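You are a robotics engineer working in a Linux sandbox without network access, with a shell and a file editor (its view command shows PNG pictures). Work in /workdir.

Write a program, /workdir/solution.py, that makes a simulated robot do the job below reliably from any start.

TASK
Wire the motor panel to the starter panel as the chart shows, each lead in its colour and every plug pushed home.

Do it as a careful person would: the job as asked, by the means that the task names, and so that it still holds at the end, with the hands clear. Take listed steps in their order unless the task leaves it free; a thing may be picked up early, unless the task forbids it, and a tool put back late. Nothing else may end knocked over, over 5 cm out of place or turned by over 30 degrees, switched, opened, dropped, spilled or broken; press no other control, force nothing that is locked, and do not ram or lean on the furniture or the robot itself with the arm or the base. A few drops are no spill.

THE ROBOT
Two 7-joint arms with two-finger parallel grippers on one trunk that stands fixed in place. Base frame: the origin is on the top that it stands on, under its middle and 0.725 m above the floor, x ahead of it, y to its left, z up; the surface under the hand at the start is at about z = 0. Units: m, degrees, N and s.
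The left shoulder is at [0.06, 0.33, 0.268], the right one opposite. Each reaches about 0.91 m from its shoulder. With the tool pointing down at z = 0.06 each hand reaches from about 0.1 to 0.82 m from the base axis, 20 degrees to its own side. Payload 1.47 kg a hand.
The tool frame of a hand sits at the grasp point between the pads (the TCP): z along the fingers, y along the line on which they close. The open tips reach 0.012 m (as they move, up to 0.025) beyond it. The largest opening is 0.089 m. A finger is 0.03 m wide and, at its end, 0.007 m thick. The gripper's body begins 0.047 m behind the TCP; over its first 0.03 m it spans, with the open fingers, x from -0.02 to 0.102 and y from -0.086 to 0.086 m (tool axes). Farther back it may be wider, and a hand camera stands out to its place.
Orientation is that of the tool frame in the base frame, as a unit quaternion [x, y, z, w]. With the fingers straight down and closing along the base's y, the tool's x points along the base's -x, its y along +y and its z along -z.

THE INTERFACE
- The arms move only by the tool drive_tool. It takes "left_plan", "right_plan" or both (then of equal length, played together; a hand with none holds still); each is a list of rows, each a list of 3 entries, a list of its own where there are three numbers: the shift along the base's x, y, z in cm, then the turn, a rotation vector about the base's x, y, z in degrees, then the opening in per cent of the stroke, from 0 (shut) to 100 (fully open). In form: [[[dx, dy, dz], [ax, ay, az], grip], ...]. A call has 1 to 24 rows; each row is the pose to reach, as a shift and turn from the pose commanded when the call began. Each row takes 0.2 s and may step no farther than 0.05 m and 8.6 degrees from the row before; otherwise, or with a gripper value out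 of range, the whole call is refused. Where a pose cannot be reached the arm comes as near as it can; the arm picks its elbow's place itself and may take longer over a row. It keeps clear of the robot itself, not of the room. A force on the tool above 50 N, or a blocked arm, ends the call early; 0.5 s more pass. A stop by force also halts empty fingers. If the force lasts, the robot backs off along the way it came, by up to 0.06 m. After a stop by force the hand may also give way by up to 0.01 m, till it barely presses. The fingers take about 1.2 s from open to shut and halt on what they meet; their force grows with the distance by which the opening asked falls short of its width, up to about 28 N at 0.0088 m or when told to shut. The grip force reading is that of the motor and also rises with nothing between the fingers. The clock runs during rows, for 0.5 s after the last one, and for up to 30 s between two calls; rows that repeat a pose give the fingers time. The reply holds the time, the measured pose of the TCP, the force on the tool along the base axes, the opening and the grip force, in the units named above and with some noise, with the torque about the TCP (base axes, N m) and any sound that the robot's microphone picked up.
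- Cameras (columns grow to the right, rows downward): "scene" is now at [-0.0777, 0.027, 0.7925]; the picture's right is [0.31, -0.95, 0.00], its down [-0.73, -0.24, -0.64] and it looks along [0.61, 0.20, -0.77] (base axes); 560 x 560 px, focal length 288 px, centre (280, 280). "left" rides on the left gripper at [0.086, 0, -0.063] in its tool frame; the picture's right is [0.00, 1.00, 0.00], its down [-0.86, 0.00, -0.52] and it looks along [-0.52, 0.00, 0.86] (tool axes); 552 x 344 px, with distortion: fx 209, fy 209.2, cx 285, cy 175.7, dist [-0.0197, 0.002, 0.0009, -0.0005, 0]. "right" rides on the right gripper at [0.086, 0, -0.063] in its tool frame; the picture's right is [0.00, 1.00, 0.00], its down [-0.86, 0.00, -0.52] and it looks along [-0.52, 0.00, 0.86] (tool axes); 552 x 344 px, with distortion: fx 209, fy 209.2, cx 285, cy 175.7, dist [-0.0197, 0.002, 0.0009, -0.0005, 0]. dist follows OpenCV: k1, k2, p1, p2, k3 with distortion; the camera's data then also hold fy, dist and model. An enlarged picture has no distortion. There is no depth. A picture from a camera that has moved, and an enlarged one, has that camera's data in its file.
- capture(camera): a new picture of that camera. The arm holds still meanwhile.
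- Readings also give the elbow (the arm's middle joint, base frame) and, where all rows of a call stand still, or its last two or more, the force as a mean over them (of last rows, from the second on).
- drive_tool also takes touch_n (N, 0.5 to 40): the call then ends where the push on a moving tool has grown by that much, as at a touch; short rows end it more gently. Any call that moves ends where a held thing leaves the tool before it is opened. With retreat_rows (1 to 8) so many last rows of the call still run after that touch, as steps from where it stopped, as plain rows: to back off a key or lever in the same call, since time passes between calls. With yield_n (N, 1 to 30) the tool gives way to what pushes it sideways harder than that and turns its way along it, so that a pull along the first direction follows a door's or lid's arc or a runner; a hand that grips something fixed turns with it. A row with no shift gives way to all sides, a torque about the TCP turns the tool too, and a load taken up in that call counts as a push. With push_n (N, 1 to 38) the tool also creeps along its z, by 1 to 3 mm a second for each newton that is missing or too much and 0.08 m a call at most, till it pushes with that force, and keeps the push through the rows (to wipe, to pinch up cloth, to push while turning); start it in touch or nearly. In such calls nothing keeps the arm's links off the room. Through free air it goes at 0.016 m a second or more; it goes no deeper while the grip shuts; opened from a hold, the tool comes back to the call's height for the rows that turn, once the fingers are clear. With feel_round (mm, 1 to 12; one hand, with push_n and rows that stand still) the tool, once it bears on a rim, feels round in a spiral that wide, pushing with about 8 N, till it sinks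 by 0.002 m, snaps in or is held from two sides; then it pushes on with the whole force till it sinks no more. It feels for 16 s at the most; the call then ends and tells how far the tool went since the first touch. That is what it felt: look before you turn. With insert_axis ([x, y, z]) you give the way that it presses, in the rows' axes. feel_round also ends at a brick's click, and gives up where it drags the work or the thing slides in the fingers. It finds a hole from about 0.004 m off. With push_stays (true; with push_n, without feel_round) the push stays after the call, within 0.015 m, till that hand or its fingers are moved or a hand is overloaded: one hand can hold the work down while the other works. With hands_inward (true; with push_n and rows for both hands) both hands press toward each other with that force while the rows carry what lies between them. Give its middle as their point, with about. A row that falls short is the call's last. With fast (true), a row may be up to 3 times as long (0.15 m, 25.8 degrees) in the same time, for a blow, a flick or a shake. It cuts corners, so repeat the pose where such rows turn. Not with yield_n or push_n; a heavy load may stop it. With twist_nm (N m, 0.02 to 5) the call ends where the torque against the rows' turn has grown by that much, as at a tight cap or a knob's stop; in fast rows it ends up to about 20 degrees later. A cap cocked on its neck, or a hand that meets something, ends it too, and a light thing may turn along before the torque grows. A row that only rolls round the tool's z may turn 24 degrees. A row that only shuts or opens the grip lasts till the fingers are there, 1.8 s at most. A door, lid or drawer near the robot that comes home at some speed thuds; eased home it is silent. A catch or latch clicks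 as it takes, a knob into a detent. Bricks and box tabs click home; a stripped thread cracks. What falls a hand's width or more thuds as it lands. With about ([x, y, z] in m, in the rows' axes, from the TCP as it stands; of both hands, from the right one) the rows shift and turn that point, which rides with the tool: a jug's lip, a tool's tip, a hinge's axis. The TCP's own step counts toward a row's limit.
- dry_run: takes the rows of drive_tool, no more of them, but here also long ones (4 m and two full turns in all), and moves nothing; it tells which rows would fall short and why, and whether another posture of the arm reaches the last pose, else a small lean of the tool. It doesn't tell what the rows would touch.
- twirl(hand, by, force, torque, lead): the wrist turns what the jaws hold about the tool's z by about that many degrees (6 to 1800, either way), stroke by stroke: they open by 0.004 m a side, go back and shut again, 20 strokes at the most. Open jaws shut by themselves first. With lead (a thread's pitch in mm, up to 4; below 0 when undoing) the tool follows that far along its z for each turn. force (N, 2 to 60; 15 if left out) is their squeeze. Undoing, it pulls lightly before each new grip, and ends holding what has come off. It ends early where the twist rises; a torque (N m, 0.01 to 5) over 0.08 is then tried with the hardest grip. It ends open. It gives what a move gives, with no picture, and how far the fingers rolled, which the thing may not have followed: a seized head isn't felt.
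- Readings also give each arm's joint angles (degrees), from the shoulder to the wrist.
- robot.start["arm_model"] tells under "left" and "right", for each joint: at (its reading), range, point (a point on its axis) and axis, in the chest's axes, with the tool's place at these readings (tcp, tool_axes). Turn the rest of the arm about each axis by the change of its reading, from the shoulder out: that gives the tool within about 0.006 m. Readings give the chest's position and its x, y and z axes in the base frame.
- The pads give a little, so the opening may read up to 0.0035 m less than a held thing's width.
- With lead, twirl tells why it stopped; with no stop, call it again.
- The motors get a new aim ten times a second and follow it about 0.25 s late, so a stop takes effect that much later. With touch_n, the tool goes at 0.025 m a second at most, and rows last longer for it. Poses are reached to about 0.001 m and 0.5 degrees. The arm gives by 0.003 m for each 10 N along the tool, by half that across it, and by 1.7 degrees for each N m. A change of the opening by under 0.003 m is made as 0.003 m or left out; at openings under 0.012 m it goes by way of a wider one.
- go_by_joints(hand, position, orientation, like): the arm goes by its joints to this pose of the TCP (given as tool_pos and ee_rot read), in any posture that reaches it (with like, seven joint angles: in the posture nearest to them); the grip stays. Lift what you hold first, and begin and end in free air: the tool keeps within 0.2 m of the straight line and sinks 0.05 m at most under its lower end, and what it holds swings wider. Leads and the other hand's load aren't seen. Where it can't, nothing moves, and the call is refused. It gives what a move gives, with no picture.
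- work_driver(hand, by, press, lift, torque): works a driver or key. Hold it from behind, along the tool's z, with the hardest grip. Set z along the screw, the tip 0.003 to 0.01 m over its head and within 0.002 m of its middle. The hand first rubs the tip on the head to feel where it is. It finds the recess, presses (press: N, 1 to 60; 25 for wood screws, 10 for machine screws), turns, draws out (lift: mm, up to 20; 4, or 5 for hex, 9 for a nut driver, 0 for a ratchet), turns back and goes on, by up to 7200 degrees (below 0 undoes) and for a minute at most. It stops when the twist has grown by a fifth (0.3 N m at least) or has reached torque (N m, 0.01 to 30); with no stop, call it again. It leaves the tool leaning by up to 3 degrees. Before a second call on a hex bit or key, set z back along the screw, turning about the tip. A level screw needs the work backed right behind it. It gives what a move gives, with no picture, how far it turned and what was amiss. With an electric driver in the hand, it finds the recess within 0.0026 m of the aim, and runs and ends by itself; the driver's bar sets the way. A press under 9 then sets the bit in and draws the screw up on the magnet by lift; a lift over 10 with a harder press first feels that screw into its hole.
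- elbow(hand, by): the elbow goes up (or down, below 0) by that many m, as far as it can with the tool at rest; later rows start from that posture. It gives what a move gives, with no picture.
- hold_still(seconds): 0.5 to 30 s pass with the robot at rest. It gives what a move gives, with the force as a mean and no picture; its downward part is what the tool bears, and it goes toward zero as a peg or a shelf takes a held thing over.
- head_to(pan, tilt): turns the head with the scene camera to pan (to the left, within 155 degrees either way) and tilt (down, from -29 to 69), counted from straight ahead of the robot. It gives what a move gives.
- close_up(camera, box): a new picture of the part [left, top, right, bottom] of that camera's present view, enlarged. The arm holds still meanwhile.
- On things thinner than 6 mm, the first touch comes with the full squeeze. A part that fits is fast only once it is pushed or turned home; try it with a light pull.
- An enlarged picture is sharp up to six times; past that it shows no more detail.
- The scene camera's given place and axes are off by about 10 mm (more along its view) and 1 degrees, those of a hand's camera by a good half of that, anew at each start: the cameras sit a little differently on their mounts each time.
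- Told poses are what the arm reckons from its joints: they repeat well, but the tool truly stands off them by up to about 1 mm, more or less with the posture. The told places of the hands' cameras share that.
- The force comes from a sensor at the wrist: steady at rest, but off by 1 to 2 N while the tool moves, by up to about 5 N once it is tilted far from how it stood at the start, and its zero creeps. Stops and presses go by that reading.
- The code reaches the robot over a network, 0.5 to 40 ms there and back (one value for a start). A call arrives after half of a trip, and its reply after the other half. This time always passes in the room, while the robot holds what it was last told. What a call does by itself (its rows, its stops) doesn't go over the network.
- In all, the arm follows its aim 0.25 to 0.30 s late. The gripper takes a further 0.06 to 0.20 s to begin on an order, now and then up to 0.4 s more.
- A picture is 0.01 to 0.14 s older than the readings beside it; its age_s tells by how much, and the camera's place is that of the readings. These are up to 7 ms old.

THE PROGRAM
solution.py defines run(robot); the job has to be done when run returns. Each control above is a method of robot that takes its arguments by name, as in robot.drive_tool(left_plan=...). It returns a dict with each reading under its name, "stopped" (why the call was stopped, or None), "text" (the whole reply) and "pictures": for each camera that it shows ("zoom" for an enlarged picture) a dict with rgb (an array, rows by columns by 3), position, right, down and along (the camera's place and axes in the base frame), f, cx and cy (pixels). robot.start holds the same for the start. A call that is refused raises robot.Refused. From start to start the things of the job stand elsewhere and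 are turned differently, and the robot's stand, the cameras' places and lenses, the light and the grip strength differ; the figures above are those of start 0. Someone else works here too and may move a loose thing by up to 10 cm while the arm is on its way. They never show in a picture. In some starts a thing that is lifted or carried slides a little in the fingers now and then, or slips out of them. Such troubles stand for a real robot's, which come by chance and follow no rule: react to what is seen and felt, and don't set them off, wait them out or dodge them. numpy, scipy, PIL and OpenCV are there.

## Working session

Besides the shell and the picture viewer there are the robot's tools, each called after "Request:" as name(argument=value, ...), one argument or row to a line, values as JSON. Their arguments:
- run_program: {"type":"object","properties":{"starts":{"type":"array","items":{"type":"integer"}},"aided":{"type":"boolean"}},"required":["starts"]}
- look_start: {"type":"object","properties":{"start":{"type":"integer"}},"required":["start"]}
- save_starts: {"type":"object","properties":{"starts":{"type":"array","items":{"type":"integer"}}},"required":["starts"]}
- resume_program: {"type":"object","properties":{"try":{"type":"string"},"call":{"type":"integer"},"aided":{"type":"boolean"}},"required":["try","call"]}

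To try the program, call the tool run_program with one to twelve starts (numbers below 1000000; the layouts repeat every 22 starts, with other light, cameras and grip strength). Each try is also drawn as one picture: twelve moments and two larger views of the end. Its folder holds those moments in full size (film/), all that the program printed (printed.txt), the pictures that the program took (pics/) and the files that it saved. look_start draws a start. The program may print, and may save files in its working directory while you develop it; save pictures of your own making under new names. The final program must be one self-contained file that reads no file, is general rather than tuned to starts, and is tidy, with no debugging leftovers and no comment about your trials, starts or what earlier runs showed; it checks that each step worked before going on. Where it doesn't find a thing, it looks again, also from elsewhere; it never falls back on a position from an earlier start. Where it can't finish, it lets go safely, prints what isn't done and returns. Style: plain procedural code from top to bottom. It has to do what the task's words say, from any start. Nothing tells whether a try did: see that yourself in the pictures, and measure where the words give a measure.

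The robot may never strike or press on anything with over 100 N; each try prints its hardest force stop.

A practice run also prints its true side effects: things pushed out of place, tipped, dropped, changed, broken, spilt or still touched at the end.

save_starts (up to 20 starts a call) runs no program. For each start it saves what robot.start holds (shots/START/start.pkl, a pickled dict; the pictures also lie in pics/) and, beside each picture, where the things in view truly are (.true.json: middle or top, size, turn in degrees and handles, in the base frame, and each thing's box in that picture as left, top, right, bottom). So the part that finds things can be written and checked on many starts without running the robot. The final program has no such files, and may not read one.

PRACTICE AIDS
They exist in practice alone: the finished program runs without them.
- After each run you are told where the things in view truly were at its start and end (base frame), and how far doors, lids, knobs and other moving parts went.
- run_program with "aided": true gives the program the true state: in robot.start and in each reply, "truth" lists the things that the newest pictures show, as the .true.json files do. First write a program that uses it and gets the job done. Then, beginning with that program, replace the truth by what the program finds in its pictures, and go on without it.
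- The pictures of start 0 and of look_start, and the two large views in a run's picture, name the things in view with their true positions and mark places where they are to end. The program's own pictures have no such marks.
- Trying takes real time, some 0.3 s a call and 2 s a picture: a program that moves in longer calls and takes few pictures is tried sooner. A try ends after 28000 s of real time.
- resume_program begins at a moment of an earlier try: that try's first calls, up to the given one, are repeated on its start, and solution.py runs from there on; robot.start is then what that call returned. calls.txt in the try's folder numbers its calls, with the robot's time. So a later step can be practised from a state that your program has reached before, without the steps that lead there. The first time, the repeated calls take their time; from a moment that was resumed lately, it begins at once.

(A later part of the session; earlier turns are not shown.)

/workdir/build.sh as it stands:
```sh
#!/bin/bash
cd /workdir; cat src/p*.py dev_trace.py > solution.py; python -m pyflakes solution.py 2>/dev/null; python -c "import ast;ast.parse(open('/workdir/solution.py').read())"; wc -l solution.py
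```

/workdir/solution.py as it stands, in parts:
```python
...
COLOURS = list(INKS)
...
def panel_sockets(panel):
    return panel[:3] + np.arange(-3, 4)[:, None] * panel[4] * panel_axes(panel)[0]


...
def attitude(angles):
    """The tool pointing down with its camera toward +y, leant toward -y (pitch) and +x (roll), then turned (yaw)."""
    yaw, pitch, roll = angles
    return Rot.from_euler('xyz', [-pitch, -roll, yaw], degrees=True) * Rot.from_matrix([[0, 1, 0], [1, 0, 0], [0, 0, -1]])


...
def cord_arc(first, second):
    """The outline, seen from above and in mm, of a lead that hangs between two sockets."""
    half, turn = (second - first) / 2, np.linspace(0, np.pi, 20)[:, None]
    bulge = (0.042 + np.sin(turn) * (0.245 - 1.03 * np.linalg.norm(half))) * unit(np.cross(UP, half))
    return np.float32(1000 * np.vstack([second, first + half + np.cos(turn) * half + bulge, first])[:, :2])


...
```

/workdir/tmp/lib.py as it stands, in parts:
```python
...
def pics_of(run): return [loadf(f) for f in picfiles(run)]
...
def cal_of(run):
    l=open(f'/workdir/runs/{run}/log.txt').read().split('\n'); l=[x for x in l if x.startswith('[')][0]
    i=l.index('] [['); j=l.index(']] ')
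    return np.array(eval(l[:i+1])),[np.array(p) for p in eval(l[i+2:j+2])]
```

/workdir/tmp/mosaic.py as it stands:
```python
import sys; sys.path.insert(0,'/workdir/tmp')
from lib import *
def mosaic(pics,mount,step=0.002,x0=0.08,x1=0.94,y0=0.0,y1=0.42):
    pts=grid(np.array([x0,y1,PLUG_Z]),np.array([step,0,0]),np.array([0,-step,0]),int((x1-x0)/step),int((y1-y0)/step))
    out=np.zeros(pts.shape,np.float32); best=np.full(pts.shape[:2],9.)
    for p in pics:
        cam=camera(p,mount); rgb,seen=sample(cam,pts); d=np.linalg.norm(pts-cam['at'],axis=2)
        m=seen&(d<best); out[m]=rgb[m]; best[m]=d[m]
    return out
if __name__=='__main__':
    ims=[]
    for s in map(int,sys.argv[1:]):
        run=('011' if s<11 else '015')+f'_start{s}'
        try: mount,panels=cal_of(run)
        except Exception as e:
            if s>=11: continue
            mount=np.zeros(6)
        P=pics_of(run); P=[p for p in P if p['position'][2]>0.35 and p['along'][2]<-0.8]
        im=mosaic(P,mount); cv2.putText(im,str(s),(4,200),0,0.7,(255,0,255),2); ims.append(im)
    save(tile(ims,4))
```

```bash
cd /workdir && cat src/p7_work.py; cat dev_trace.py; cat tmp/mock.py
```

```text
# ---------------------------------------------------------------- handling leads

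def holds_plug(job):
    return 0.0105 < job['now']['left_gripper_width'] < 0.0138


def holds_anything(job):
    return job['opening'] == SHUT and job['now']['left_gripper_width'] > 0.0012


def let_go(job):
    """Opens the fingers a little and draws the hand up."""
    set_opening(job, AJAR)
    move(job, tool_at(job) - 0.025 * attitude(job['angles']).apply(UP), touch_n=8)
    move(job, np.r_[tool_at(job)[:2], max(CARRY_Z, tool_at(job)[2])])


def come_down(job, position, angles):
    """Brings the hand down along its fingers to a pose, or till it touches; tells whether it got near."""
    axis = attitude(angles).apply(UP)
    guarded = 0.07 if room(job, position) < ROOM else 0.024
    if move(job, position - 0.085 * axis, angles) and move(job, position - guarded * axis):
        move(job, position, touch_n=4)
    return np.linalg.norm(tool_at(job) - position) < 0.008


def take_plug(job, plug):
    """Looks closely at a plug and grips it; tells whether it is held. Notes how deep in the fingers it sits."""
    position, angles = grip_pose(job, grip_point(plug), plug['yaw'])
    if not move(job, position + attitude(angles).apply([-0.02, 0, FINGER_TIP - CARRY_Z]), angles, AJAR):
        return False
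    view = table_view(camera(look(job, (170, 48, 400, 192)), job['mount']), job['panels'], plug['at'], 0.065, 0.065, 0.0006)
    near = [seen for seen in find_plugs(view, plug['colour'], np.degrees(plug['yaw']) + np.arange(-20, 21, 10))
            if np.linalg.norm(seen['at'] - plug['at']) < 0.015]
    log('   near', [(p['at'][:2].round(4), round(np.degrees(p['yaw'])), round(p['score'], 2), round(clutter([view], p), 2)) for p in near])
    if not near or near[0]['score'] < 0.62:
        return False
    angles = np.add(angles, [np.degrees(np.arcsin(np.sin(near[0]['yaw'] - plug['yaw']))), 0, 0])
    for height in (0.005, 0.007) if clutter([view], near[0]) > 0.03 else (0.0018, 0.006):
        position = np.r_[grip_point(near[0])[:2], FINGER_TIP + height]
        if not (come_down(job, position, angles) if job['opening'] == AJAR else move(job, position, opening=AJAR)):
            break
        set_opening(job, SHUT)
        if holds_plug(job):
            job['depth'] = tool_at(job)[2] - PLUG_Z
            return True
        job['opening'] = NARROW + 8
        stay(job)
    let_go(job)
    return False


def take_cord(job, pinch):
    """Pinches a cord that lies on the table or hangs just over its edge; tells whether it is held."""
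    position, angles = pinch['pose']
    axis = attitude(angles).apply(UP)
    if move(job, position - 0.14 * axis, angles, NARROW) and come_down(job, position - 0.001 * UP, angles):
        if not job['now']['stopped']:
            move(job, position - 0.012 * UP, touch_n=3)
        set_opening(job, SHUT)
        if holds_anything(job) and job['now']['left_gripper_width'] < 0.006:
            return True
    let_go(job)
    return False


def socket_pose(job, socket, out):
    """The hand's place and angles that hold a plug in line with a socket, its grip point so far out from the panel."""
    panel = job['panels'][socket // 7]
    return job['sockets'][socket] + out * panel_axes(panel)[1] + job['depth'] * UP, (np.degrees(panel[3]), 0, 0)


def grip_at_socket(job, socket, out):
    """Comes down from above and shuts the fingers so far in front of a socket; tells whether something is between them."""
    job['depth'] = FINGER_TIP + 0.0018 - PLUG_Z
    position, angles = socket_pose(job, socket, out)
    if move(job, np.r_[position[:2], CARRY_Z], angles, AJAR) and come_down(job, position, angles):
        set_opening(job, SHUT)
    return holds_anything(job)


def lift_lead(job, hang, yaw, over):
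    """Lifts the held lead till it hangs free, and carries it over a point of the table; tells whether it got there."""
    x, y, _ = tool_at(job)
    taut = np.array([x, y, hang - 0.12])
    clear = np.array([min(x, job['sockets'][13, 0]), min(y, over[1]), hang + 0.075])
    there = np.r_[over[:2], clear[2]]
    return (move(job, np.r_[x, y, max(0.11, tool_at(job)[2])]) and move(job, taut, least_lean(taut, yaw))
            and glide(job, [taut + 0.1 * UP, clear], least_lean(clear, yaw)) and holds_anything(job)
            and glide(job, [there], least_lean(there, yaw)) and holds_anything(job))


def put_down(job, place, yaw):
    """Sets what is held down on the table at this place and lets go."""
    if holds_anything(job):
        low = np.r_[place[:2], FINGER_TIP + 0.007]
        move(job, np.r_[tool_at(job)[:2], max(CARRY_Z, tool_at(job)[2])])
        move(job, np.r_[place[:2], CARRY_Z], least_lean(np.r_[place[:2], CARRY_Z], yaw))
        come_down(job, low, job['angles'])
    let_go(job)


def fetch(job, step):
    """Draws a lead out by the middle of its cord and lays it in the free strip, where its plugs can be taken."""
    job['misses'].append(step['point'])
    if not take_cord(job, step):
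        return
    landing, edge = step['landing'], step['landing'][1] + 0.12
    move(job, np.r_[tool_at(job)[:2], max(tool_at(job)[2], FINGER_TIP) + 0.012])
    if step['buried']:
        move(job, tool_at(job) + step['outward'] * np.clip((edge - tool_at(job)[1]) / max(step['outward'][1], 0.1), 0, 0.11))
    end = np.r_[landing[:2], 0] + [0.215, 0.01, 0]
    if lift_lead(job, HANG_BY_CORD, -180, end - [0.215, 0, 0]):
        glide(job, [end + [-0.215, 0, 0.21], end + [-0.07, 0, 0.2], end + [0, 0, 0.12], end + 0.05 * UP], least_lean(end + 0.1 * UP, -180))
        move(job, end + 0.036 * UP, touch_n=4)
        let_go(job)
    else:
        put_down(job, end, job['angles'][0])


# ---------------------------------------------------------------- plugging in

def push(job, socket, force):
    """Pushes along a socket's axis; tells whether the plug has snapped home."""
    if 'snap' not in job['heard']:
        stay(job, 12, push_n=force, insert_axis=(-panel_axes(job['panels'][socket // 7])[1]).tolist())
    return 'snap' in job['heard']


def ease_off(job, socket):
    """Takes back what is left of a push."""
    if job['now']['left_contact_force'][1] > 4:
        move(job, tool_at(job) + 0.005 * panel_axes(job['panels'][socket // 7])[1], touch_n=3)


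def find_hole(job, socket):
    """Feels for a socket's hole with the held plug's pin, and sets the hand straight again; tells whether the pin is in."""
    out = panel_axes(job['panels'][socket // 7])[1]
    before, angles = socket_pose(job, socket, GRIP_BACK + PIN_TIP + 0.006)
    for width in (4, 9):
        if not (move(job, before, angles, touch_n=8) and holds_plug(job)):
            break
        look(job, (205, 215, 365, 315))
        stay(job, 3, push_n=12, insert_axis=(-out).tolist(), feel_round=width)
        if 'snap' in job['heard']:
            return True
        if (before - tool_at(job)) @ out > 0.0095:
            pin = np.array([-GRIP_BACK - BODY_FRONT - 0.008, 0, job['depth']])
            move(job, tool_at(job) + Rot.from_quat(job['now']['left_ee_rot']).apply(pin) - attitude(angles).apply(pin), angles)
            return True
        look(job, (205, 215, 365, 315))
        move(job, tool_at(job) + 0.02 * out, angles)
    return False


def insert(job, socket):
    """Puts the held plug into a socket and lets go; tells whether its pin went in."""
    job['heard'] = ''
    above, angles = socket_pose(job, socket, GRIP_BACK + PIN_TIP + 0.012)
    if not (move(job, above + 0.02 * UP, angles) and holds_plug(job) and find_hole(job, socket)):
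        return False
    if not push(job, socket, 24):
        look(job, (205, 215, 365, 315))
        ease_off(job, socket)
        set_opening(job, AJAR)
        job['depth'] = FINGER_TIP + 0.0018 - PLUG_Z
        move(job, *socket_pose(job, socket, BEHIND_PLUG), touch_n=8)
        set_opening(job, SHUT)
        look(job, (205, 215, 365, 315))
        if not (holds_anything(job) and (push(job, socket, 24) or push(job, socket, 30))):
            job['unsure'] = True
        log('! second push', job['heard'])
    ease_off(job, socket)
    let_go(job)
    return True


def wire(job, step):
    """Takes a plug, from the table or out of a socket, and plugs it in; a first plug's lead is laid out on the way."""
    socket = step['socket']
    if 'unplug' in step:
        job['unplugged'] += [colour for colour, pair in job['wiring'].items() if socket in pair]
        if not (grip_at_socket(job, step['unplug'], GRIP_BACK + BODY_FRONT + 0.002) and holds_plug(job)):
            job['unsure'] = True
            let_go(job)
            return
        move(job, tool_at(job) + [0, 0.03, 0])
        move(job, tool_at(job) + [0, 0.05, 0.08])
        job['seated'].discard(step['unplug'])
        job['heard'] = ''
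    elif not take_plug(job, step['plug']):
        job['misses'].append(grip_point(step['plug']))
        return
    front, angles = socket_pose(job, socket, GRIP_BACK + PIN_TIP + 0.022)
    front[2] = CARRY_Z
    if 'landing' in step:
        job['misses'].append(step['landing'])
        over = step['landing'] * [1, 1, 0] + [0.05, 0.025, 0]
        bend = over + [0.17, 0, 0.26]
        fallback = (over + [0.18, 0, 0], 60)
        arrived = (lift_lead(job, HANG_BY_PLUG, 80, over) and glide(job, [over + 0.38 * UP, bend], least_lean(bend, 80))
                   and move(job, front, angles))
    else:
        fallback = (grip_point(step['plug']), job['angles'][0])
        arrived = move(job, np.r_[tool_at(job)[:2], CARRY_Z]) and move(job, front, angles)
    job['unsure'] |= 'pop' in job['heard']
    if arrived and holds_plug(job) and insert(job, socket):
        job['seated'].add(socket)
    else:
        log('! not inserted')
        job['unsure'] = True
        put_down(job, *fallback)


def check_sockets(job, confirmed):
    """Looks at all sockets. A plug that is doubtful is felt for and pushed again; tells whether all 14 are home."""
    job['heard'], job['unsure'], changed = '', False, False
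    for socket, proud in plugs_proud(job).items():
        if proud is not None and proud < 0.0028:
            job['seated'].add(socket)
        elif (socket in job['seated'] or proud is not None) and confirmed.count(socket) < (1 if proud is None else 3):
            log('! press', socket)
            changed, job['heard'] = True, ''
            if grip_at_socket(job, socket, BEHIND_PLUG):
                push(job, socket, 24 + 3 * confirmed.count(socket))
                ease_off(job, socket)
                confirmed.append(socket)
                job['seated'].add(socket)
            else:
                job['seated'].discard(socket)
            let_go(job)
    job['unsure'] = changed


def run(robot):
    job = {'robot': robot, 'now': robot.start, 'opening': OPEN, 'angles': np.zeros(3), 'mount': np.zeros(6), 'seated': set(),
           'misses': [], 'unplugged': [], 'heard': '', 'unsure': False}
    if not restore(job):
        park_right_hand(robot)
        if not (find_panels(job) and measure_panels(job) and read_wiring(job)):
            print('Nothing is wired: the panels or the chart could not be made out.')
            return
    confirmed = []
    for _ in range(STEPS):
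        keep(job)
        if job['unsure'] or 'pop' in job['heard'] or not open_leads(job):
            check_sockets(job, confirmed)
            if not (job['unsure'] or open_leads(job)):
                break
        if open_leads(job):
            step = next_step(job)
            if step is None:
                break
            log('STEP', {k: (v['colour'], v['at'][:2].round(3), round(np.degrees(v['yaw']))) if k == 'plug' else v[1][:2] if k == 'pose' else v[:2].round(3) if isinstance(v, np.ndarray) else v for k, v in step.items() if k != 'outward'})
            (wire if 'socket' in step else fetch)(job, step)
    keep(job)
    print('seated', len(job['seated']), job['now']['clock'])


import os, pickle
STEPS = int(open('/workdir/steps.txt').read())


def log(*a):
    open('log.txt', 'a').write(' '.join(str(x) for x in a) + '\n')


def trace(job):
    r = job['now']
    extra = [l[:130] for l in r['text'].split('\n') if not l.startswith(('left_', 'right_', 'chest', 'head pan', 'clock', 'left joints', 'right joints', 'hardest', 'stops so'))]
    log('      ', r['clock'], r['left_tool_pos'], np.round(read_angles(job, job['angles'][0])), 'F', r['left_contact_force'], 'w', r['left_gripper_width'], extra or '', 'J', [round(a) for a in r.get('left_joint angles', [])])


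def keep(job):
    pickle.dump({k: v for k, v in job.items() if k not in ('robot', 'now')}, open('job_%07.1f.pkl' % job['now']['clock'], 'wb'))


def restore(job):
    if job['now']['clock'] < 5:
        return False
    import glob
    run = open('/workdir/resume.txt').read().strip()
    f = min(glob.glob(f'/workdir/runs/{run}/job_*.pkl'), key=lambda f: abs(float(f[-11:-4]) - job['now']['clock']))
    job.update(pickle.load(open(f, 'rb')))
    log('restored', f)
    return True


np.set_printoptions(precision=4, suppress=True, linewidth=170, legacy='1.25')
import lib, json, random, sys, os
from lib import *
g={}; exec(open('/workdir/solution.py').read(),g)
s=0; P=pics_of(f'011_start{s}'); m,p=cal_of(f'011_start{s}')
W={'brown': (6, 13), 'black': (5, 12), 'grey': (4, 11), 'red': (2, 10), 'yellow': (1, 9), 'blue': (3, 8), 'green': (0, 7)}
class R:
    class Refused(Exception): pass
    def __init__(s):
        s.p=np.array([.5,.2,.25]); s.r=attitude((0,0,0)); s.w=.08; s.t=0; s.start=s.rep(); s.start['right_tool_pos']=[.4,0,.3]
    def rep(s,text='',stop=None):
        return {'left_tool_pos':s.p.tolist(),'left_ee_rot':s.r.as_quat().tolist(),'left_gripper_width':s.w,'left_contact_force':[0,random.choice([0,5]),0],'clock':s.t,'text':text,'stopped':stop,'left_joint angles':[0]*7}
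    def drive_tool(s,left_plan=None,right_plan=None,**k):
        json.dumps([left_plan,right_plan,k])
        if left_plan is None: return s.rep()
        assert 1<=len(left_plan)<=24
        a,b=np.zeros(3),Rot.identity()
        for row in left_plan:
            r=Rot.from_rotvec(row[1],degrees=True)
            assert np.linalg.norm(row[0]-a)<=5 and np.degrees((r*b.inv()).magnitude())<=8.6
            a,b=np.array(row[0]),r
        s.p=s.p+a/100; s.r=b*s.r; s.t+=.2*len(left_plan)+.5
        s.w=row[2]*.00089 if row[2] else (s.w if s.w<.014 and random.random()>.01 else random.choice([.0124]*8+[0,.0135]))
        if 'push_n' in k:
            s.p=s.p+[0,-random.choice([.005,.012,.012]),0]; s.r=Rot.from_rotvec([.04,0,0])*s.r
            return s.rep(random.choice(['heard: snap','']))
        return s.rep(random.choice(['']*200+['heard: pop']),stop='x' if random.random()<.02 else None)
    def go_by_joints(s,**k): json.dumps(k); return s.rep()
    def dry_run(s,**k): json.dumps(k); return {'text':'every row is in reach' if random.random()<.9 else 'no'}
    def capture(s,**k): return {'pictures':{'left':P[0]}}
    def close_up(s,**k): json.dumps(k); return {'pictures':{'zoom':P[12]}}
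    def hold_still(s,**k): return s.rep()
V=[g['table_view'](camera(P[k],m),p,[x,.155],.26,.215,.002) for k,x in ((12,.3),(13,.68))]
F={(id(v),c):g['find_plugs'](v,c) for v in V for c in COLOURS}
g['look_down']=lambda job,x,y,z: V[int(x>.5)]
g['table_view']=lambda cam,pan,mid,*a: V[int(mid[0]>.5)]
g['find_plugs']=lambda v,c,*a: [dict(x) for x in F[id(v),c]]
g['passes_under']=lambda *a: random.random()<.02
def prep(job):
    job.update(mount=m,panels=p,wiring=W,angles=np.zeros(3)); job['sockets']=np.vstack([panel_sockets(x) for x in p]); job['arcs']={c:cord_arc(*job['sockets'][list(q)]) for c,q in W.items()}
    return True
g['find_panels']=g['measure_panels']=g['read_wiring']=prep
ons=g['next_step']
def ns(job,views,plugs):
    if random.random()<.15: return ons(job,views,plugs)
    c=random.choice([c for c in COLOURS if g['empty_sockets'](job,c)])
    w=[x for k,x in g['ways_to_wire'](job,views,plugs,c) if k<50]
    return random.choice(w) if w else None
g['next_step']=ns
for seed in range(int(sys.argv[1])):
    random.seed(seed); g['run'](R())
```

```bash
cd /workdir && cat tmp/t21.py tmp/lib.py tmp/steps.py tmp/vt.py; ls runs | tail -20; nproc
```

```text
import sys,time; sys.path.insert(0,'/workdir/tmp')
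from mosaic import *
import pickle
ims=[]
for s in map(int,sys.argv[1:]):
    run=f'015_start{s}'
    mount,panels=cal_of(run)
    P=pics_of(run)[-2:]; views=[]
    for p in P:
        cam=camera(p,mount); views.append(table_view(cam,panels,(cam['at'][0]+(0.05 if cam['at'][0]>.5 else 0),0.235),0.27,0.245,0.0012))
    plugs=[]; t0=time.time()
    for c in COLOURS: plugs+=distinct([q for v in views for q in find_plugs(v,c)])[:2]
    t1=time.time()
    for p in plugs: p.update(follow_cord(views,p))
    t2=time.time()
    im=mosaic(P,mount,0.0016,0.08,0.94,0.03,0.48); V={'corner':np.array([0.08,0.48]),'step':0.0016}
    out=[]
    for p in plugs:
        for k,q in enumerate(p['cord'][:HALF_CORD+1]): cv2.circle(im,px(V,q),2 if k==HALF_CORD else 0,(255,0,255) if k==HALF_CORD else (0,255,255),-1)
        u={o['colour'] for o in plugs if o['colour']!=p['colour'] and lies_under(views,p,o)}
        out.append('%s %.2f/%.2f%s'%(p['colour'][:3],p['score'],p['shows'][:HALF_CORD].mean(),''.join(' <'+x for x in u)))
    gaps=[round(1000*np.linalg.norm(plugs[i]['cord'][HALF_CORD]-plugs[i+1]['cord'][HALF_CORD])) for i in range(len(plugs)-1) if plugs[i]['colour']==plugs[i+1]['colour']]
    print(s,'%.1f %.1f'%(t1-t0,t2-t1),gaps,'; '.join(o for o in out if '<' in o or float(o[4:8])<0.78 or float(o[9:13])<0.7))
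    cv2.putText(im,str(s),(4,270),0,0.7,(255,0,255),2); ims.append(im)
save(tile(ims,3))
import glob, json, os, cv2, numpy as np
np.set_printoptions(precision=4,suppress=True,linewidth=170)
exec(''.join(open(f).read() for f in sorted(glob.glob('/workdir/src/p*.py'))))
def loadf(f):
    c=json.load(open(f[:-4]+'.json')); c['rgb']=cv2.imread(f)[:,:,::-1].copy(); return c
def num(f): return int(os.path.basename(f).split('_')[0])
def picfiles(run): return [f for f in sorted(glob.glob(f'/workdir/runs/{run}/pics/*.png'),key=num) if num(f)>0]
def pics_of(run): return [loadf(f) for f in picfiles(run)]
def save(im,name='a'): cv2.imwrite(f'/workdir/tmp/{name}.png',np.clip(im,0,255).astype(np.uint8)[...,::-1] if im.ndim==3 else np.clip(im,0,255).astype(np.uint8))
def tile(ims,cols):
    h=max(i.shape[0] for i in ims); w=max(i.shape[1] for i in ims)
    out=np.zeros((h*((len(ims)+cols-1)//cols),w*cols,3),np.float32)
    for k,i in enumerate(ims):
        if i.ndim==2: i=np.dstack([i]*3)
        out[k//cols*h:k//cols*h+i.shape[0],k%cols*w:k%cols*w+i.shape[1]]=i
    return out
PAINT={'red':(255,0,0),'brown':(150,80,20),'yellow':(255,255,0),'green':(0,200,0),'blue':(0,80,255),'grey':(255,255,255),'black':(255,0,255)}
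def paint(v):
    im=np.zeros(v['rgb'].shape,np.float32)+40*v['seen'][...,None]
    for c,m in v['maps'].items(): im+=m[...,None]*np.array(PAINT[c])
    return im
def px(v,p): return (int(round((p[0]-v['corner'][0])/v['step'])),int(round((v['corner'][1]-p[1])/v['step'])))
def drawplug(im,v,p):
    a,_=plug_axes(p['yaw']); cv2.arrowedLine(im,px(v,p['at']-0.029*a),px(v,p['at']+0.029*a),(0,255,255),1,tipLength=.15)
    cv2.putText(im,'%s %.2f'%(p['colour'][:3],p['score']),px(v,p['at']+0.04*a-[0.015,0,0]),0,0.33,(0,255,255),1)
def truth(s):
    th={}
    for c in ['scene','left','right']:
        for t in json.load(open(f'/workdir/shots/{s%22}/pics/000_{c}.true.json'))['things']:
            if 'plug' in t['name']: th[(t['name'],tuple(t['centre']))]=t
    return list(th.values())
def cal_of(run):
    l=open(f'/workdir/runs/{run}/log.txt').read().split('\n'); l=[x for x in l if x.startswith('[')][0]
    i=l.index('] [['); j=l.index(']] ')
    return np.array(eval(l[:i+1])),[np.array(p) for p in eval(l[i+2:j+2])]
import sys,re,glob
# one line per step with its notable events
for run in sys.argv[1:]:
    L=open(glob.glob(f'/workdir/runs/{run}')[0]+'/log.txt').read().split('\n'); print('==',run)
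    cur=None; t=0; n=0
    for i,l in enumerate(L):
        m=re.match(r'\s+([\d.]+) \[',l)
        if m: t=float(m.group(1))
        if l.startswith('STEP'):
            if cur: print(cur)
            n+=1; cur='%d L%d t%d '%(n,i+1,t)+re.sub(r"array|[{}()'\[\]]|, 0.0062|plug|  +",'',l[5:]).replace(': ',' ').replace('0.','.').replace(', ',',')
        elif cur:
            if l.startswith('survey') and not l.startswith('survey 2') and not l.startswith('survey 1'): cur+=' |sv'+l[7]
            if 'near []' in l: cur+=' NOTSEEN'
            if l.startswith('   dry'): cur+=' dry'
            if l.startswith('!'): cur+=' '+l
            for k,v in (('snap','S'),('pop','POP'),('thud','THUD'),('left the tool','SLIP'),('above 50','F50'),('blocked','BLOCK'),('changed by as much','t'),('in row 3 (left hand): it sank','f'),('gave up','GAVEUP')):
                if m and k in l: cur+=' '+v
            if m and 'stopped' in l and not any(k in l for k in ('left the tool','changed by as much','it sank')): cur+=' <'+l[l.index('stopped')+28:][:28]+'>'
    print(cur)
import sys,re,glob,os,cv2,numpy as np
# usage: vt.py run cols scale t1 t2 ...  (pictures nearest to these times, or a-b ranges)
def listing(run):
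    d=f'/workdir/runs/{run}'
    ts=[float(l.split()[1]) for l in open(d+'/calls.txt') if 'close_up' in l or 'capture' in l]
    fs=sorted([f for f in glob.glob(d+'/pics/*.png') if not os.path.basename(f).startswith('000')],key=lambda f:int(os.path.basename(f).split('_')[0]))
    if len(ts)!=len(fs): print('count',len(ts),len(fs))
    return list(zip(ts[len(ts)-len(fs):],fs))
if __name__=='__main__':
    cols=int(sys.argv[2]); sc=float(sys.argv[3]); ims=[]
    for run in sys.argv[1].split(','):
        L=listing(run)
        for a in sys.argv[4:]:
            if '-' in a[1:]: lo,hi=map(float,a.split('-')); sel=[x for x in L if lo<=x[0]<=hi]
            elif a.startswith('#'): sel=[L[int(a[1:])]]
            elif a.startswith('e'): sel=[L[-int(a[1:])]]
            else: sel=[min(L,key=lambda x:abs(x[0]-float(a)))]
            for t,f in sel:
                im=cv2.imread(f); c=np.zeros((348,552,3),np.uint8)
                if im.shape[0]>348: k=min(348/im.shape[0],552/im.shape[1]); im=cv2.resize(im,None,fx=k,fy=k,interpolation=cv2.INTER_AREA)
                im=im[:348,:552]; c[:im.shape[0],:im.shape[1]]=im
                c=cv2.resize(c,None,fx=sc,fy=sc,interpolation=cv2.INTER_CUBIC if sc>1 else cv2.INTER_AREA)
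                cv2.putText(c,'%s %.0fs'%(run[9:],t),(3,14),0,0.5,(255,0,255),1); ims.append(c)
    while len(ims)%cols: ims.append(ims[0]*0)
    cv2.imwrite('/workdir/tmp/a.png',np.vstack([np.hstack(ims[i:i+cols]) for i in range(0,len(ims),cols)]))
013_start11
013_start14
013_start7
014_start0
014_start11
014_start14
014_start7
015_start11
015_start12
015_start13
015_start14
015_start15
015_start16
015_start17
015_start18
015_start19
015_start20
015_start21
016_start2
017_start2
2
```

```bash
cd /workdir && cat > tmp/mock.py <<'EOF'
import lib, json, random, sys, os, time
from lib import *
os.chdir('/workdir/tmp')
g={}; exec(open('/workdir/solution.py').read(),g)
g['keep']=lambda job: None
s=int(sys.argv[2]) if len(sys.argv)>2 else 11
P=pics_of(f'015_start{s}'); m,p=cal_of(f'015_start{s}')
W={'brown': (6, 13), 'black': (5, 12), 'grey': (4, 11), 'red': (2, 10), 'yellow': (1, 9), 'blue': (3, 8), 'green': (0, 7)}
class R:
    class Refused(Exception): pass
    def __init__(s):
        s.p=np.array([.5,.2,.25]); s.r=attitude((0,0,0)); s.w=.08; s.t=0; s.start=s.rep(); s.start['right_tool_pos']=[.4,0,.3]
    def rep(s,text='',stop=None):
        return {'left_tool_pos':s.p.tolist(),'left_ee_rot':s.r.as_quat().tolist(),'left_gripper_width':s.w,'left_contact_force':[0,random.choice([0,5]),0],'clock':s.t,'text':text,'stopped':stop,'left_joint angles':[0]*7}
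    def drive_tool(s,left_plan=None,right_plan=None,**k):
        json.dumps([left_plan,right_plan,k])
        if left_plan is None: return s.rep()
        assert 1<=len(left_plan)<=24
        a,b=np.zeros(3),Rot.identity()
        for row in left_plan:
            r=Rot.from_rotvec(row[1],degrees=True)
            assert np.linalg.norm(row[0]-a)<=5 and np.degrees((r*b.inv()).magnitude())<=8.6
            a,b=np.array(row[0]),r
        s.p=s.p+a/100; s.r=b*s.r; s.t+=.2*len(left_plan)+.5
        s.w=row[2]*.00089 if row[2] else (s.w if s.w<.014 and random.random()>.01 else random.choice([.0124]*8+[0,.0135,.003,.003,.003]))
        if 'push_n' in k:
            s.p=s.p+[0,-random.choice([.005,.012,.012]),0]; s.r=Rot.from_rotvec([.04,0,0])*s.r
            return s.rep(random.choice(['heard: snap','']))
        return s.rep(random.choice(['']*200+['heard: pop']),stop='x' if random.random()<.02 else None)
    def go_by_joints(s,**k): json.dumps(k); return s.rep()
    def capture(s,**k): return {'pictures':{'left':P[0]}}
    def close_up(s,**k): json.dumps(k); return {'pictures':{'zoom':P[-1-(s.p[0]<.5)]}}
    def hold_still(s,**k): return s.rep()
def prep(job):
    job.update(mount=m,panels=p,wiring=W,angles=np.zeros(3)); job['sockets']=np.vstack([panel_sockets(x) for x in p]); job['arcs']={c:cord_arc(*job['sockets'][list(q)]) for c,q in W.items()}
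    return True
g['find_panels']=g['measure_panels']=g['read_wiring']=prep
osv=g['survey']; cache={}
def sv(job,colours,places,at_least):
    if 'a' not in cache: cache['a']=osv(job,COLOURS,[(.27,.166,.47),(.66,.166,.47)],2)
    return cache['a'][0],[q for q in cache['a'][1] if q['colour'] in colours]
g['survey']=sv
ofp=g['find_plugs']
g['STEPS']=30
for seed in range(int(sys.argv[1])):
    random.seed(seed); t=time.time(); g['run'](R()); print(time.time()-t)
EOF
./build.sh; rm -f tmp/log.txt; cd tmp && python mock.py 2 11; grep -v '^       ' log.txt | head -60
```

```text
1118 solution.py
seated 2 461.2999999999987
16.35286784172058
seated 2 445.3999999999985
11.124229192733765
survey 2 
      brown [0.459 0.204] yaw 0 s0.90/1.00 t0.0 
      brown [0.523 0.198] yaw -2 s0.79/1.00 t10.0 
      black [0.52  0.198] yaw 7 s0.56/0.74 t13.2 
      black [0.563 0.177] yaw -8 s0.54/0.40 t13.1 
      blue [0.564 0.159] yaw -13 s0.95/0.99 t10.0 
      blue [0.617 0.149] yaw -15 s0.89/0.41 t0.2 
      green [0.414 0.13 ] yaw -4 s0.91/1.00 t0.0 
      green [0.478 0.139] yaw -8 s0.87/0.97 t0.0
   plan [(1.7, 'BLUE'), (3.8, 'GREEN'), (3.9, 'BROWN'), (4.4, 'GREEN'), (7.1, 'brown'), (7.1, 'green'), (7.3, 'brown'), (7.4, 'green'), (7.6, 'brown'), (7.6, 'green'), (7.9, 'green'), (8.1, 'green'), (8.8, 'brown'), (8.9, 'green')]
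STEP {'plug': ('blue', array([0.617, 0.149]), -15), 'socket': 8, 'landing': array([0.343, 0.3  ])}
   near [(array([0.6176, 0.1487]), -12, 0.89, 0.02)]
! second push 
! proud [None, None, None, None, None, None, None, None, None, None, None, None, None, None]
! press 8
survey 2 
      blue [0.564 0.159] yaw -13 s0.95/0.99 t0.0 
      blue [0.617 0.149] yaw -15 s0.89/0.41 t0.2
   plan [(0.0, 'BLUE'), (0.2, 'BLUE'), (6, 'UN')]
STEP {'plug': ('blue', array([0.564, 0.159]), -13), 'socket': 3}
   near [(array([0.5644, 0.1573]), -11, 0.88, 0.01)]
! second push 
! proud [None, None, None, None, None, None, None, None, None, None, None, None, None, None]
! press 3
survey 2 
      brown [0.459 0.204] yaw 0 s0.90/1.00 t12.0 
      brown [0.523 0.198] yaw -2 s0.79/1.00 t22.0 
      black [0.52  0.198] yaw 7 s0.56/0.74 t25.2 
      black [0.563 0.177] yaw -8 s0.54/0.40 t15.1 
      green [0.414 0.13 ] yaw -4 s0.91/1.00 t12.0 
      green [0.478 0.139] yaw -8 s0.87/0.97 t12.0
   plan [(7.1, 'brown'), (7.3, 'brown'), (7.4, 'green'), (7.6, 'brown'), (7.7, 'green'), (7.9, 'green'), (8.2, 'green'), (8.4, 'green'), (8.8, 'brown'), (9.2, 'green'), (10.3, 'black'), (10.4, 'green'), (10.5, 'black'), (10.6, 'green')]
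STEP {'point': array([0.475, 0.388]), 'pose': (-29.5, 0), 'colour': 'brown', 'landing': array([0.343, 0.3  ]), 'buried': True}
! proud [None, None, None, None, None, None, None, None, None, None, None, None, None, None]
survey 2 
      brown [0.459 0.204] yaw 0 s0.90/1.00 t12.0 
      brown [0.523 0.198] yaw -2 s0.79/1.00 t22.0 
      black [0.52  0.198] yaw 7 s0.56/0.74 t25.2 
      black [0.563 0.177] yaw -8 s0.54/0.40 t15.1 
      green [0.414 0.13 ] yaw -4 s0.91/1.00 t12.0 
      green [0.478 0.139] yaw -8 s0.87/0.97 t12.0
   plan [(7.4, 'green'), (7.6, 'brown'), (7.7, 'green'), (7.9, 'green'), (8.2, 'green'), (8.4, 'green'), (9.2, 'green'), (10.1, 'brown'), (10.3, 'black'), (10.3, 'brown'), (10.4, 'green'), (10.5, 'black'), (10.6, 'green'), (10.8, 'black')]
STEP {'point': array([0.433, 0.328]), 'pose': (-45.0, 0), 'colour': 'green', 'landing': array([0.359, 0.3  ]), 'buried': True}
survey 2 
      brown [0.459 0.204] yaw 0 s0.90/1.00 t12.0 
      brown [0.523 0.198] yaw -2 s0.79/1.00 t22.0 
      black [0.52  0.198] yaw 7 s0.56/0.74 t25.2 
      black [0.563 0.177] yaw -8 s0.54/0.40 t15.1 
      green [0.414 0.13 ] yaw -4 s0.91/1.00 t12.0 
      green [0.478 0.139] yaw -8 s0.87/0.97 t12.0
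   plan [(7.6, 'brown'), (7.9, 'green'), (8.2, 'green'), (8.4, 'green'), (10.1, 'brown'), (10.3, 'black'), (10.3, 'brown'), (10.4, 'green'), (10.4, 'green'), (10.5, 'black'), (10.6, 'green'), (10.7, 'green'), (10.8, 'black'), (11.8, 'brown')]
STEP {'point': array([0.47 , 0.374]), 'pose': (-14.0, 0), 'colour': 'brown', 'landing': array([0.343, 0.3  ]), 'buried': True}
survey 2 
      brown [0.459 0.204] yaw 0 s0.90/1.00 t12.0 
      brown [0.523 0.198] yaw -2 s0.79/1.00 t22.0 
      black [0.52  0.198] yaw 7 s0.56/0.74 t25.2 
      black [0.563 0.177] yaw -8 s0.54/0.40 t15.1 
      green [0.414 0.13 ] yaw -4 s0.91/1.00 t12.0 
      green [0.478 0.139] yaw -8 s0.87/0.97 t12.0
   plan [(7.9, 'green'), (8.2, 'green'), (8.4, 'green'), (10.1, 'brown'), (10.3, 'black'), (10.4, 'green'), (10.4, 'green'), (10.5, 'black'), (10.6, 'brown'), (10.6, 'green'), (10.7, 'green'), (10.8, 'black'), (11.8, 'brown'), (12.2, 'green')]
```

```bash
cd /workdir && echo 20 > steps.txt && ./build.sh
```

```text
1118 solution.py
```

Request:
run_program(
  starts=[2,7,11,14],
)

```text
start 2: the program ran to its end; ended at 1264 s after 590 calls; force stops 0; side effects: none; picture: runs/018_start2/film.png
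truly, at the start (base frame, m): brown test lead middle [0.482, 0.258, 0.003]; brown plug middle [0.529, 0.144, 0.006], turned -170.0 degrees; brown plug middle [0.474, 0.135, 0.006], turned -170.0 degrees; black test lead middle [0.882, 0.235, 0.003]; black plug middle [0.873, 0.112, 0.006], turned 163.0 degrees; black plug middle [0.82, 0.128, 0.006], turned 163.0 degrees; grey test lead middle [0.296, 0.255, 0.003]; grey plug middle [0.325, 0.136, 0.006], turned -180.0 degrees; grey plug middle [0.269, 0.135, 0.006], turned -180.0 degrees; red test lead middle [0.719, 0.256, 0.003]; red plug middle [0.727, 0.133, 0.006], turned 171.0 degrees; red plug middle [0.672, 0.142, 0.006], turned 171.0 degrees; yellow test lead middle [0.191, 0.16, 0.003]; yellow plug middle [0.195, 0.037, 0.006], turned 169.0 degrees; yellow plug middle [0.14, 0.048, 0.006], turned 169.0 degrees; blue test lead middle [0.586, 0.303, 0.003]
truly, at the end (base frame, m): brown test lead middle [0.7, 0.288, 0.012]; brown plug middle [0.734, 0.088, 0.05], turned -180.0 degrees; brown plug middle [0.651, 0.406, -0.112], turned 58.0 degrees; black test lead middle [0.882, 0.235, 0.003]; black plug middle [0.873, 0.112, 0.006], turned 163.0 degrees; black plug middle [0.82, 0.128, 0.006], turned 163.0 degrees; grey test lead middle [0.648, 0.293, 0.009]; grey plug middle [0.666, 0.088, 0.05], turned 180.0 degrees; red test lead middle [0.483, 0.171, 0.028]; red plug middle [0.632, 0.088, 0.05], turned -180.0 degrees; red plug middle [0.334, 0.088, 0.05], turned 180.0 degrees; yellow test lead middle [0.449, 0.168, 0.032]; yellow plug middle [0.3, 0.088, 0.05], turned 0.0 degrees; yellow plug middle [0.598, 0.088, 0.05], turned -180.0 degrees; blue test lead middle [0.47, 0.194, 0.024]; blue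 plug middle [0.564, 0.088, 0.05], turned -70.0 degrees
seated 10 1264.4

start 7: the program ran to its end; ended at 988 s after 494 calls; force stops 1, the hardest at 50 N; side effects: sd yellow lead is still touched; picture: runs/018_start7/film.png
truly, at the start (base frame, m): brown test lead middle [0.494, 0.273, 0.003]; brown plug middle [0.516, 0.151, 0.006], turned 177.0 degrees; brown plug middle [0.46, 0.154, 0.006], turned 177.0 degrees; black test lead middle [0.836, 0.216, 0.003]; black plug middle [0.867, 0.097, 0.006], turned -178.0 degrees; black plug middle [0.811, 0.095, 0.006], turned -178.0 degrees; grey test lead middle [0.288, 0.281, 0.005]; grey plug middle [0.336, 0.166, 0.006], turned -171.0 degrees; grey plug middle [0.284, 0.16, 0.006], turned -168.0 degrees; red test lead middle [0.695, 0.267, 0.003]; red plug middle [0.726, 0.148, 0.006], turned -178.0 degrees; red plug middle [0.67, 0.147, 0.006], turned -178.0 degrees; yellow test lead middle [0.212, 0.223, 0.004]; yellow plug middle [0.19, 0.103, 0.006], turned 159.0 degrees; yellow plug middle [0.14, 0.124, 0.006], turned 157.0 degrees; blue test lead middle [0.591, 0.297, 0.003]
truly, at the end (base frame, m): brown test lead middle [0.596, 0.174, 0.03]; brown plug middle [0.47, 0.088, 0.05], turned 0.0 degrees; brown plug middle [0.734, 0.088, 0.05], turned 180.0 degrees; black test lead middle [0.836, 0.205, 0.003]; black plug middle [0.867, 0.092, 0.006], turned 177.0 degrees; black plug middle [0.811, 0.08, 0.006], turned -180.0 degrees; grey test lead middle [0.534, 0.175, 0.04]; grey plug middle [0.402, 0.088, 0.05], turned 0.0 degrees; grey plug middle [0.666, 0.088, 0.05], turned -180.0 degrees; red test lead middle [0.483, 0.173, 0.033]; red plug middle [0.632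, 0.088, 0.05], turned -180.0 degrees; red plug middle [0.334, 0.088, 0.05], turned 180.0 degrees; yellow test lead middle [0.604, 0.283, 0.056]; yellow plug middle [0.528, 0.278, 0.006], turned 85.0 degrees; yellow plug middle [0.488, 0.263, 0.011], turned 99.0 degrees; blue test lead middle [0.467, 0.195, 0.023]
seated 10 987.6

start 11: the program ran to its end; ended at 1111 s after 500 calls; force stops 1, the hardest at 50 N; side effects: none; picture: runs/018_start11/film.png
truly, at the start (base frame, m): brown test lead middle [0.497, 0.322, 0.004]; brown plug middle [0.524, 0.199, 0.006], turned 179.0 degrees; brown plug middle [0.459, 0.205, 0.006], turned 178.0 degrees; black test lead middle [0.769, 0.273, 0.003]; black plug middle [0.825, 0.164, 0.006], turned -166.0 degrees; black plug middle [0.77, 0.15, 0.006], turned -166.0 degrees; grey test lead middle [0.255, 0.309, 0.003]; grey plug middle [0.337, 0.217, 0.006], turned -151.0 degrees; grey plug middle [0.288, 0.19, 0.006], turned -151.0 degrees; red test lead middle [0.69, 0.274, 0.004]; red plug middle [0.726, 0.15, 0.006], turned -173.0 degrees; red plug middle [0.667, 0.159, 0.006], turned -173.0 degrees; yellow test lead middle [0.122, 0.18, 0.003]; yellow plug middle [0.177, 0.07, 0.006], turned -167.0 degrees; yellow plug middle [0.122, 0.057, 0.006], turned -167.0 degrees; blue test lead middle [0.619, 0.271, 0.004]
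truly, at the end (base frame, m): brown test lead middle [0.602, 0.181, 0.024]; brown plug middle [0.47, 0.088, 0.05], turned 180.0 degrees; black test lead middle [0.687, 0.291, 0.009]; black plug middle [0.689, 0.416, -0.123], turned -34.0 degrees; black plug middle [0.7, 0.088, 0.05], turned 180.0 degrees; grey test lead middle [0.251, 0.304, 0.003]; grey plug middle [0.337, 0.212, 0.006], turned -147.0 degrees; grey plug middle [0.288, 0.19, 0.006], turned -151.0 degrees; red test lead middle [0.69, 0.273, 0.004]; red plug middle [0.726, 0.15, 0.006], turned -173.0 degrees; red plug middle [0.673, 0.158, 0.006], turned -172.0 degrees; yellow test lead middle [0.446, 0.164, 0.034]; yellow plug middle [0.3, 0.088, 0.05], turned 0.0 degrees; blue test lead middle [0.625, 0.27, 0.004]; blue plug middle [0.624, 0.149, 0.006], turned 167.0 degrees; blue plug middle [0.581, 0.156, 0.006], turned 170.0 degrees
seated 7 1110.5

start 14: the program ran to its end; ended at 1061 s after 513 calls; force stops 0; side effects: none; picture: runs/018_start14/film.png
truly, at the start (base frame, m): brown test lead middle [0.489, 0.268, 0.003]; brown plug middle [0.523, 0.15, 0.006], turned -177.0 degrees; brown plug middle [0.467, 0.147, 0.006], turned -177.0 degrees; black test lead middle [0.779, 0.289, 0.003]; black plug middle [0.812, 0.171, 0.006], turned -177.0 degrees; black plug middle [0.756, 0.168, 0.006], turned -177.0 degrees; grey test lead middle [0.305, 0.251, 0.003]; grey plug middle [0.323, 0.128, 0.006], turned 175.0 degrees; grey plug middle [0.267, 0.135, 0.006], turned 175.0 degrees; red test lead middle [0.676, 0.284, 0.003]; red plug middle [0.714, 0.166, 0.006], turned -176.0 degrees; red plug middle [0.658, 0.162, 0.006], turned -176.0 degrees; yellow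 test lead middle [0.189, 0.301, 0.003]; yellow plug middle [0.213, 0.181, 0.006], turned 178.0 degrees; yellow plug middle [0.157, 0.183, 0.006], turned 178.0 degrees; blue test lead middle [0.59, 0.301, 0.003]
truly, at the end (base frame, m): brown test lead middle [0.604, 0.18, 0.022]; brown plug middle [0.734, 0.088, 0.05], turned -180.0 degrees; brown plug middle [0.47, 0.088, 0.05], turned 180.0 degrees; black test lead middle [0.613, 0.24, 0.012]; black plug middle [0.7, 0.088, 0.05], turned 180.0 degrees; black plug middle [0.427, 0.267, 0.006], turned 95.0 degrees; grey test lead middle [0.535, 0.182, 0.025]; grey plug middle [0.666, 0.088, 0.05], turned -180.0 degrees; grey plug middle [0.402, 0.088, 0.05], turned 180.0 degrees; red test lead middle [0.479, 0.167, 0.041]; red plug middle [0.334, 0.088, 0.05], turned 0.0 degrees; red plug middle [0.632, 0.088, 0.05], turned -180.0 degrees; yellow plug middle [0.213, 0.181, 0.006], turned 178.0 degrees; yellow plug middle [0.157, 0.183, 0.006], turned 178.0 degrees; blue test lead middle [0.466, 0.195, 0.024]; blue plug middle [0.368, 0.088, 0.05], turned 180.0 degrees
seated 11 1060.8
```

```bash
cd /workdir; python tmp/steps.py 018_start2 018_start7 018_start11 018_start14
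```

```text
== 018_start2
1 L28 t34  green,.426,.131,5,socket 7,landing .371,.3 f S t
2 L71 t100  green,.358,.293,-81,socket 0 f S t
3 L105 t143  blue,.637,.188,11,socket 8,landing .376,.3 f ! second push  ! posture ! proud [1.5, None, None, None, None, None, None, None, None, None, None, None, None, None] ! press 8 ! press 7
4 L172 t248  blue,.584,.232,25,socket 8,landing .356,.3 THUD SLIP ! not inserted ! proud [1.5, None, None, None, None, None, None, None, None, None, None, None, None, None]
5 L204 t281  red,.729,.131,-8,socket 10,landing .394,.3 f S t
6 L230 t340  red,.407,.357,-111,socket 2 f S
7 L262 t377 point .464,.336,pose -73.0,0,colour brown,landing .486,.3,buried True t
8 L294 t430  yellow,.14 ,.045,-11,socket 9,landing .41,.3  f S t |sv5
9 L335 t512 un 9,socket 9,landing .43,.3  POP f S t |sv5
10 L377 t593 un 9,socket 9,landing .45,.3  POP f S
11 L404 t649  yellow,.459,.366,-81,socket 1 f S t
12 L434 t684  brown,.515,.248,-83,socket 13,landing .496,.3 f t S ! second push heard: snap t |sv5
13 L481 t773 un 13,socket 13,landing .516,.3 ! proud [1.5, 1.5, 1.4, None, None, None, None, None, None, 1.5, 1.4, None, None, 1.8] |sv5
14 L508 t818 un 13,socket 13,landing .516,.3 ! proud [2.1, 2.1, 2.0, None, None, None, None, None, None, 1.5, 1.4, None, None, 1.8] |sv5 |sv5
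15 L548 t894 un 13,socket 13,landing .516,.3 ! proud [2.1, 1.5, 2.0, None, None, None, None, None, None, 1.5, 1.4, None, None, 1.8] |sv5 |sv5
16 L589 t967 un 13,socket 13,landing .516,.3 ! proud [2.1, 2.1, 1.4, None, None, None, None, None, None, 1.5, 1.4, None, None, 1.8] |sv5
17 L613 t1010  blue,.576,.224,3,socket 8,landing .426,.3 f S t |sv5
18 L651 t1086  blue,.435,.303,-96,socket 3 f S t |sv5
19 L680 t1140 point .3,.335,pose -97.5,0,colour grey,landing .468,.3,buried True t ! posture |sv5
20 L712 t1212  grey,.487,.331,-80,socket 11,landing .468,.3 f S t
== 018_start7
1 L28 t34  green,.431,.138,2,socket 7,landing .37,.3  t f S t <: the force on the tool pass>
2 L54 t89  green,.348,.288,-83,socket 0 f S t
3 L88 t126  blue,.626,.177,3,socket 8,landing .394,.3 f t ! second push  t ! posture ! proud [1.4, None, None, None, None, None, None, None, 2.0, None, None, None, None, None] ! press 7
4 L152 t231 un 8,socket 8,landing .354,.3 f S t ! proud [1.4, None, None, None, None, None, None, None, 2.0, None, None, None, None, None]
5 L182 t297  blue,.342,.281,-84,socket 3 f S
6 L214 t334  red,.726,.146,2,socket 10,landing .392,.3 f S ! second push heard: snap t
7 L260 t409  red,.387,.313,-103,socket 2 f S t
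8 L290 t451 point .5 ,.35,pose -85.5,0,colour brown,landing .524,.3,buried True t
9 L320 t502  brown,.547,.349,-87,socket 13,landing .524,.3 ! second push  ! posture ! proud [1.4, None, 1.4, 1.4, None, None, None, None, 2.0, None, 1.4, None, None, 6.2] ! press 13
10 L369 t597  brown,.508,.321,-96,socket 6 f S t ! proud [0.8, None, 1.4, 1.4, None, None, 1.4, None, 2.6, None, 2.0, None, None, 4.4] ! press 13 S
11 L411 t654 point .829,.296,pose -9.5,-10,colour black,landing .49,.3 ,buried False t ! proud [2.0, None, 1.4, 1.4, None, None, 1.4, None, 2.0, None, 2.0, None, None, 2.0]
12 L433 t685 point .817,.287,pose -53.0,-10,colour black,landing .49,.3 ,buried False t
13 L451 t708 point .844,.288,pose -112.5,-15,colour black,landing .49,.3 ,buried False t
14 L469 t733 point .808,.275,pose -29.5,-20,colour black,landing .49,.3 ,buried False t
15 L487 t754 point .855,.276,pose -138.5,-30,colour black,landing .49,.3 ,buried False t
16 L506 t781 point .275,.358,pose -92.0,5,colour grey,landing .456,.3,buried True t
17 L525 t806 point .294,.351,pose -12.5,0,colour grey,landing .456,.3,buried True t
18 L553 t858  grey,.465,.325,-87,socket 11,landing .456,.3 f S t
19 L580 t914  grey,.445,.319,-78,socket 4 f S t
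20 L606 t947 point .33 ,.391,pose -217.49999999999994,0,colour yellow,landing .418,.3,buried False t
== 018_start11
1 L28 t35  green,.478,.141,-8,socket 7,landing .359,.3 f S
2 L54 t89  green,.332,.285,-83,socket 0 f S t
3 L88 t124 point .449,.38 ,pose -75.99999999999989,0,colour brown,landing .513,.3,buried True t
4 L122 t180  brown,.555,.27 ,-107,socket 13,landing .513,.3 f S t
5 L163 t247 un 13,socket 13,landing .493,.3 POP f S t
6 L205 t311  brown,.462,.242,-75,socket 6 f S t
7 L237 t353  yellow,.121,.058,11,socket 9,landing .387,.3 f S t <: the force on the tool pass>
8 L263 t404  yellow,.381,.363,-110,socket 1 f S t
9 L293 t439 point .212,.377,pose -62.5,15,colour grey,landing .455,.3,buried True t
10 L313 t461 point .747,.351,pose -81.0,0,colour black,landing .469,.3,buried False t
11 L343 t514  black,.495,.361,-90,socket 12,landing .469,.3 f S |sv5
12 L383 t592 un 12,socket 12,landing .529,.3 POP f S t |sv5
13 L423 t672 un 12,socket 12,landing .489,.3 POP f S t |sv5 |sv5
14 L477 t784  black,.672,.356,-180,socket 5 NOTSEEN ! posture |sv5
15 L502 t831  black,.69 ,.256,22,socket 5 NOTSEEN |sv5
16 L523 t864  black,.672,.356,-180,socket 5 NOTSEEN ! posture |sv5 |sv5
17 L561 t941 un 12,socket 12,landing .509,.3 POP f S ! second push heard: snap t |sv5
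18 L608 t1028  black,.691,.33 ,9,socket 5 NOTSEEN ! posture ! refused it found no way there; nothing moved |sv5
19 L632 t1063  black,.691,.328,9,socket 5 NOTSEEN ! posture |sv5
20 L655 t1102  black,.691,.331,9,socket 5 NOTSEEN
== 018_start14
1 L28 t35  brown,.525,.152,3,socket 13,landing .496,.301 f S t
2 L71 t105  brown,.488,.299,-98,socket 6 f S t
3 L105 t150  grey,.324,.129,-4,socket 11,landing .478,.301 f S t
4 L131 t204  grey,.466,.357,-105,socket 4 f S t
5 L163 t241  green,.39 ,.209,18,socket 7,landing .331,.301 ! not inserted ! proud [None, None, None, None, 2.0, None, 2.5, None, None, None, None, 2.0, None, 2.5]
6 L198 t281  green,.469,.246,-5,socket 7,landing .351,.301 f S t
7 L224 t335  green,.345,.329,-115,socket 0 f S t
8 L254 t372 point .558,.377,pose -8.5,0,colour blue,landing .376,.301,buried True t
9 L285 t425  blue,.399,.271,-94,socket 8,landing .376,.301 f S t
10 L312 t482  blue,.327,.317,-94,socket 3 f S t
11 L340 t517 point .67 ,.364,pose -91.5,0,colour red,landing .424,.301,buried True t
12 L369 t571  red,.443,.365,-98,socket 10,landing .424,.301 f S t ! posture |sv5
13 L410 t654 un 10,socket 10,landing .444,.301 POP f S t |sv5
14 L447 t734 un 10,socket 10,landing .404,.301 POP f S t
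15 L474 t789  red,.416,.335,-92,socket 2
16 L501 t819  red,.415,.336,-92,socket 2 f S
17 L530 t859 point .775,.372,pose -87.0,-5,colour black,landing .512,.301,buried False t
18 L547 t883 point .761,.362,pose -45.5,0,colour black,landing .512,.301,buried False t
19 L572 t935  black,.527,.303,-107,socket 12,landing .512,.301 f S ! second push heard: snap
20 L612 t1008 un 12,socket 12,landing .462,.301 POP f S t
```

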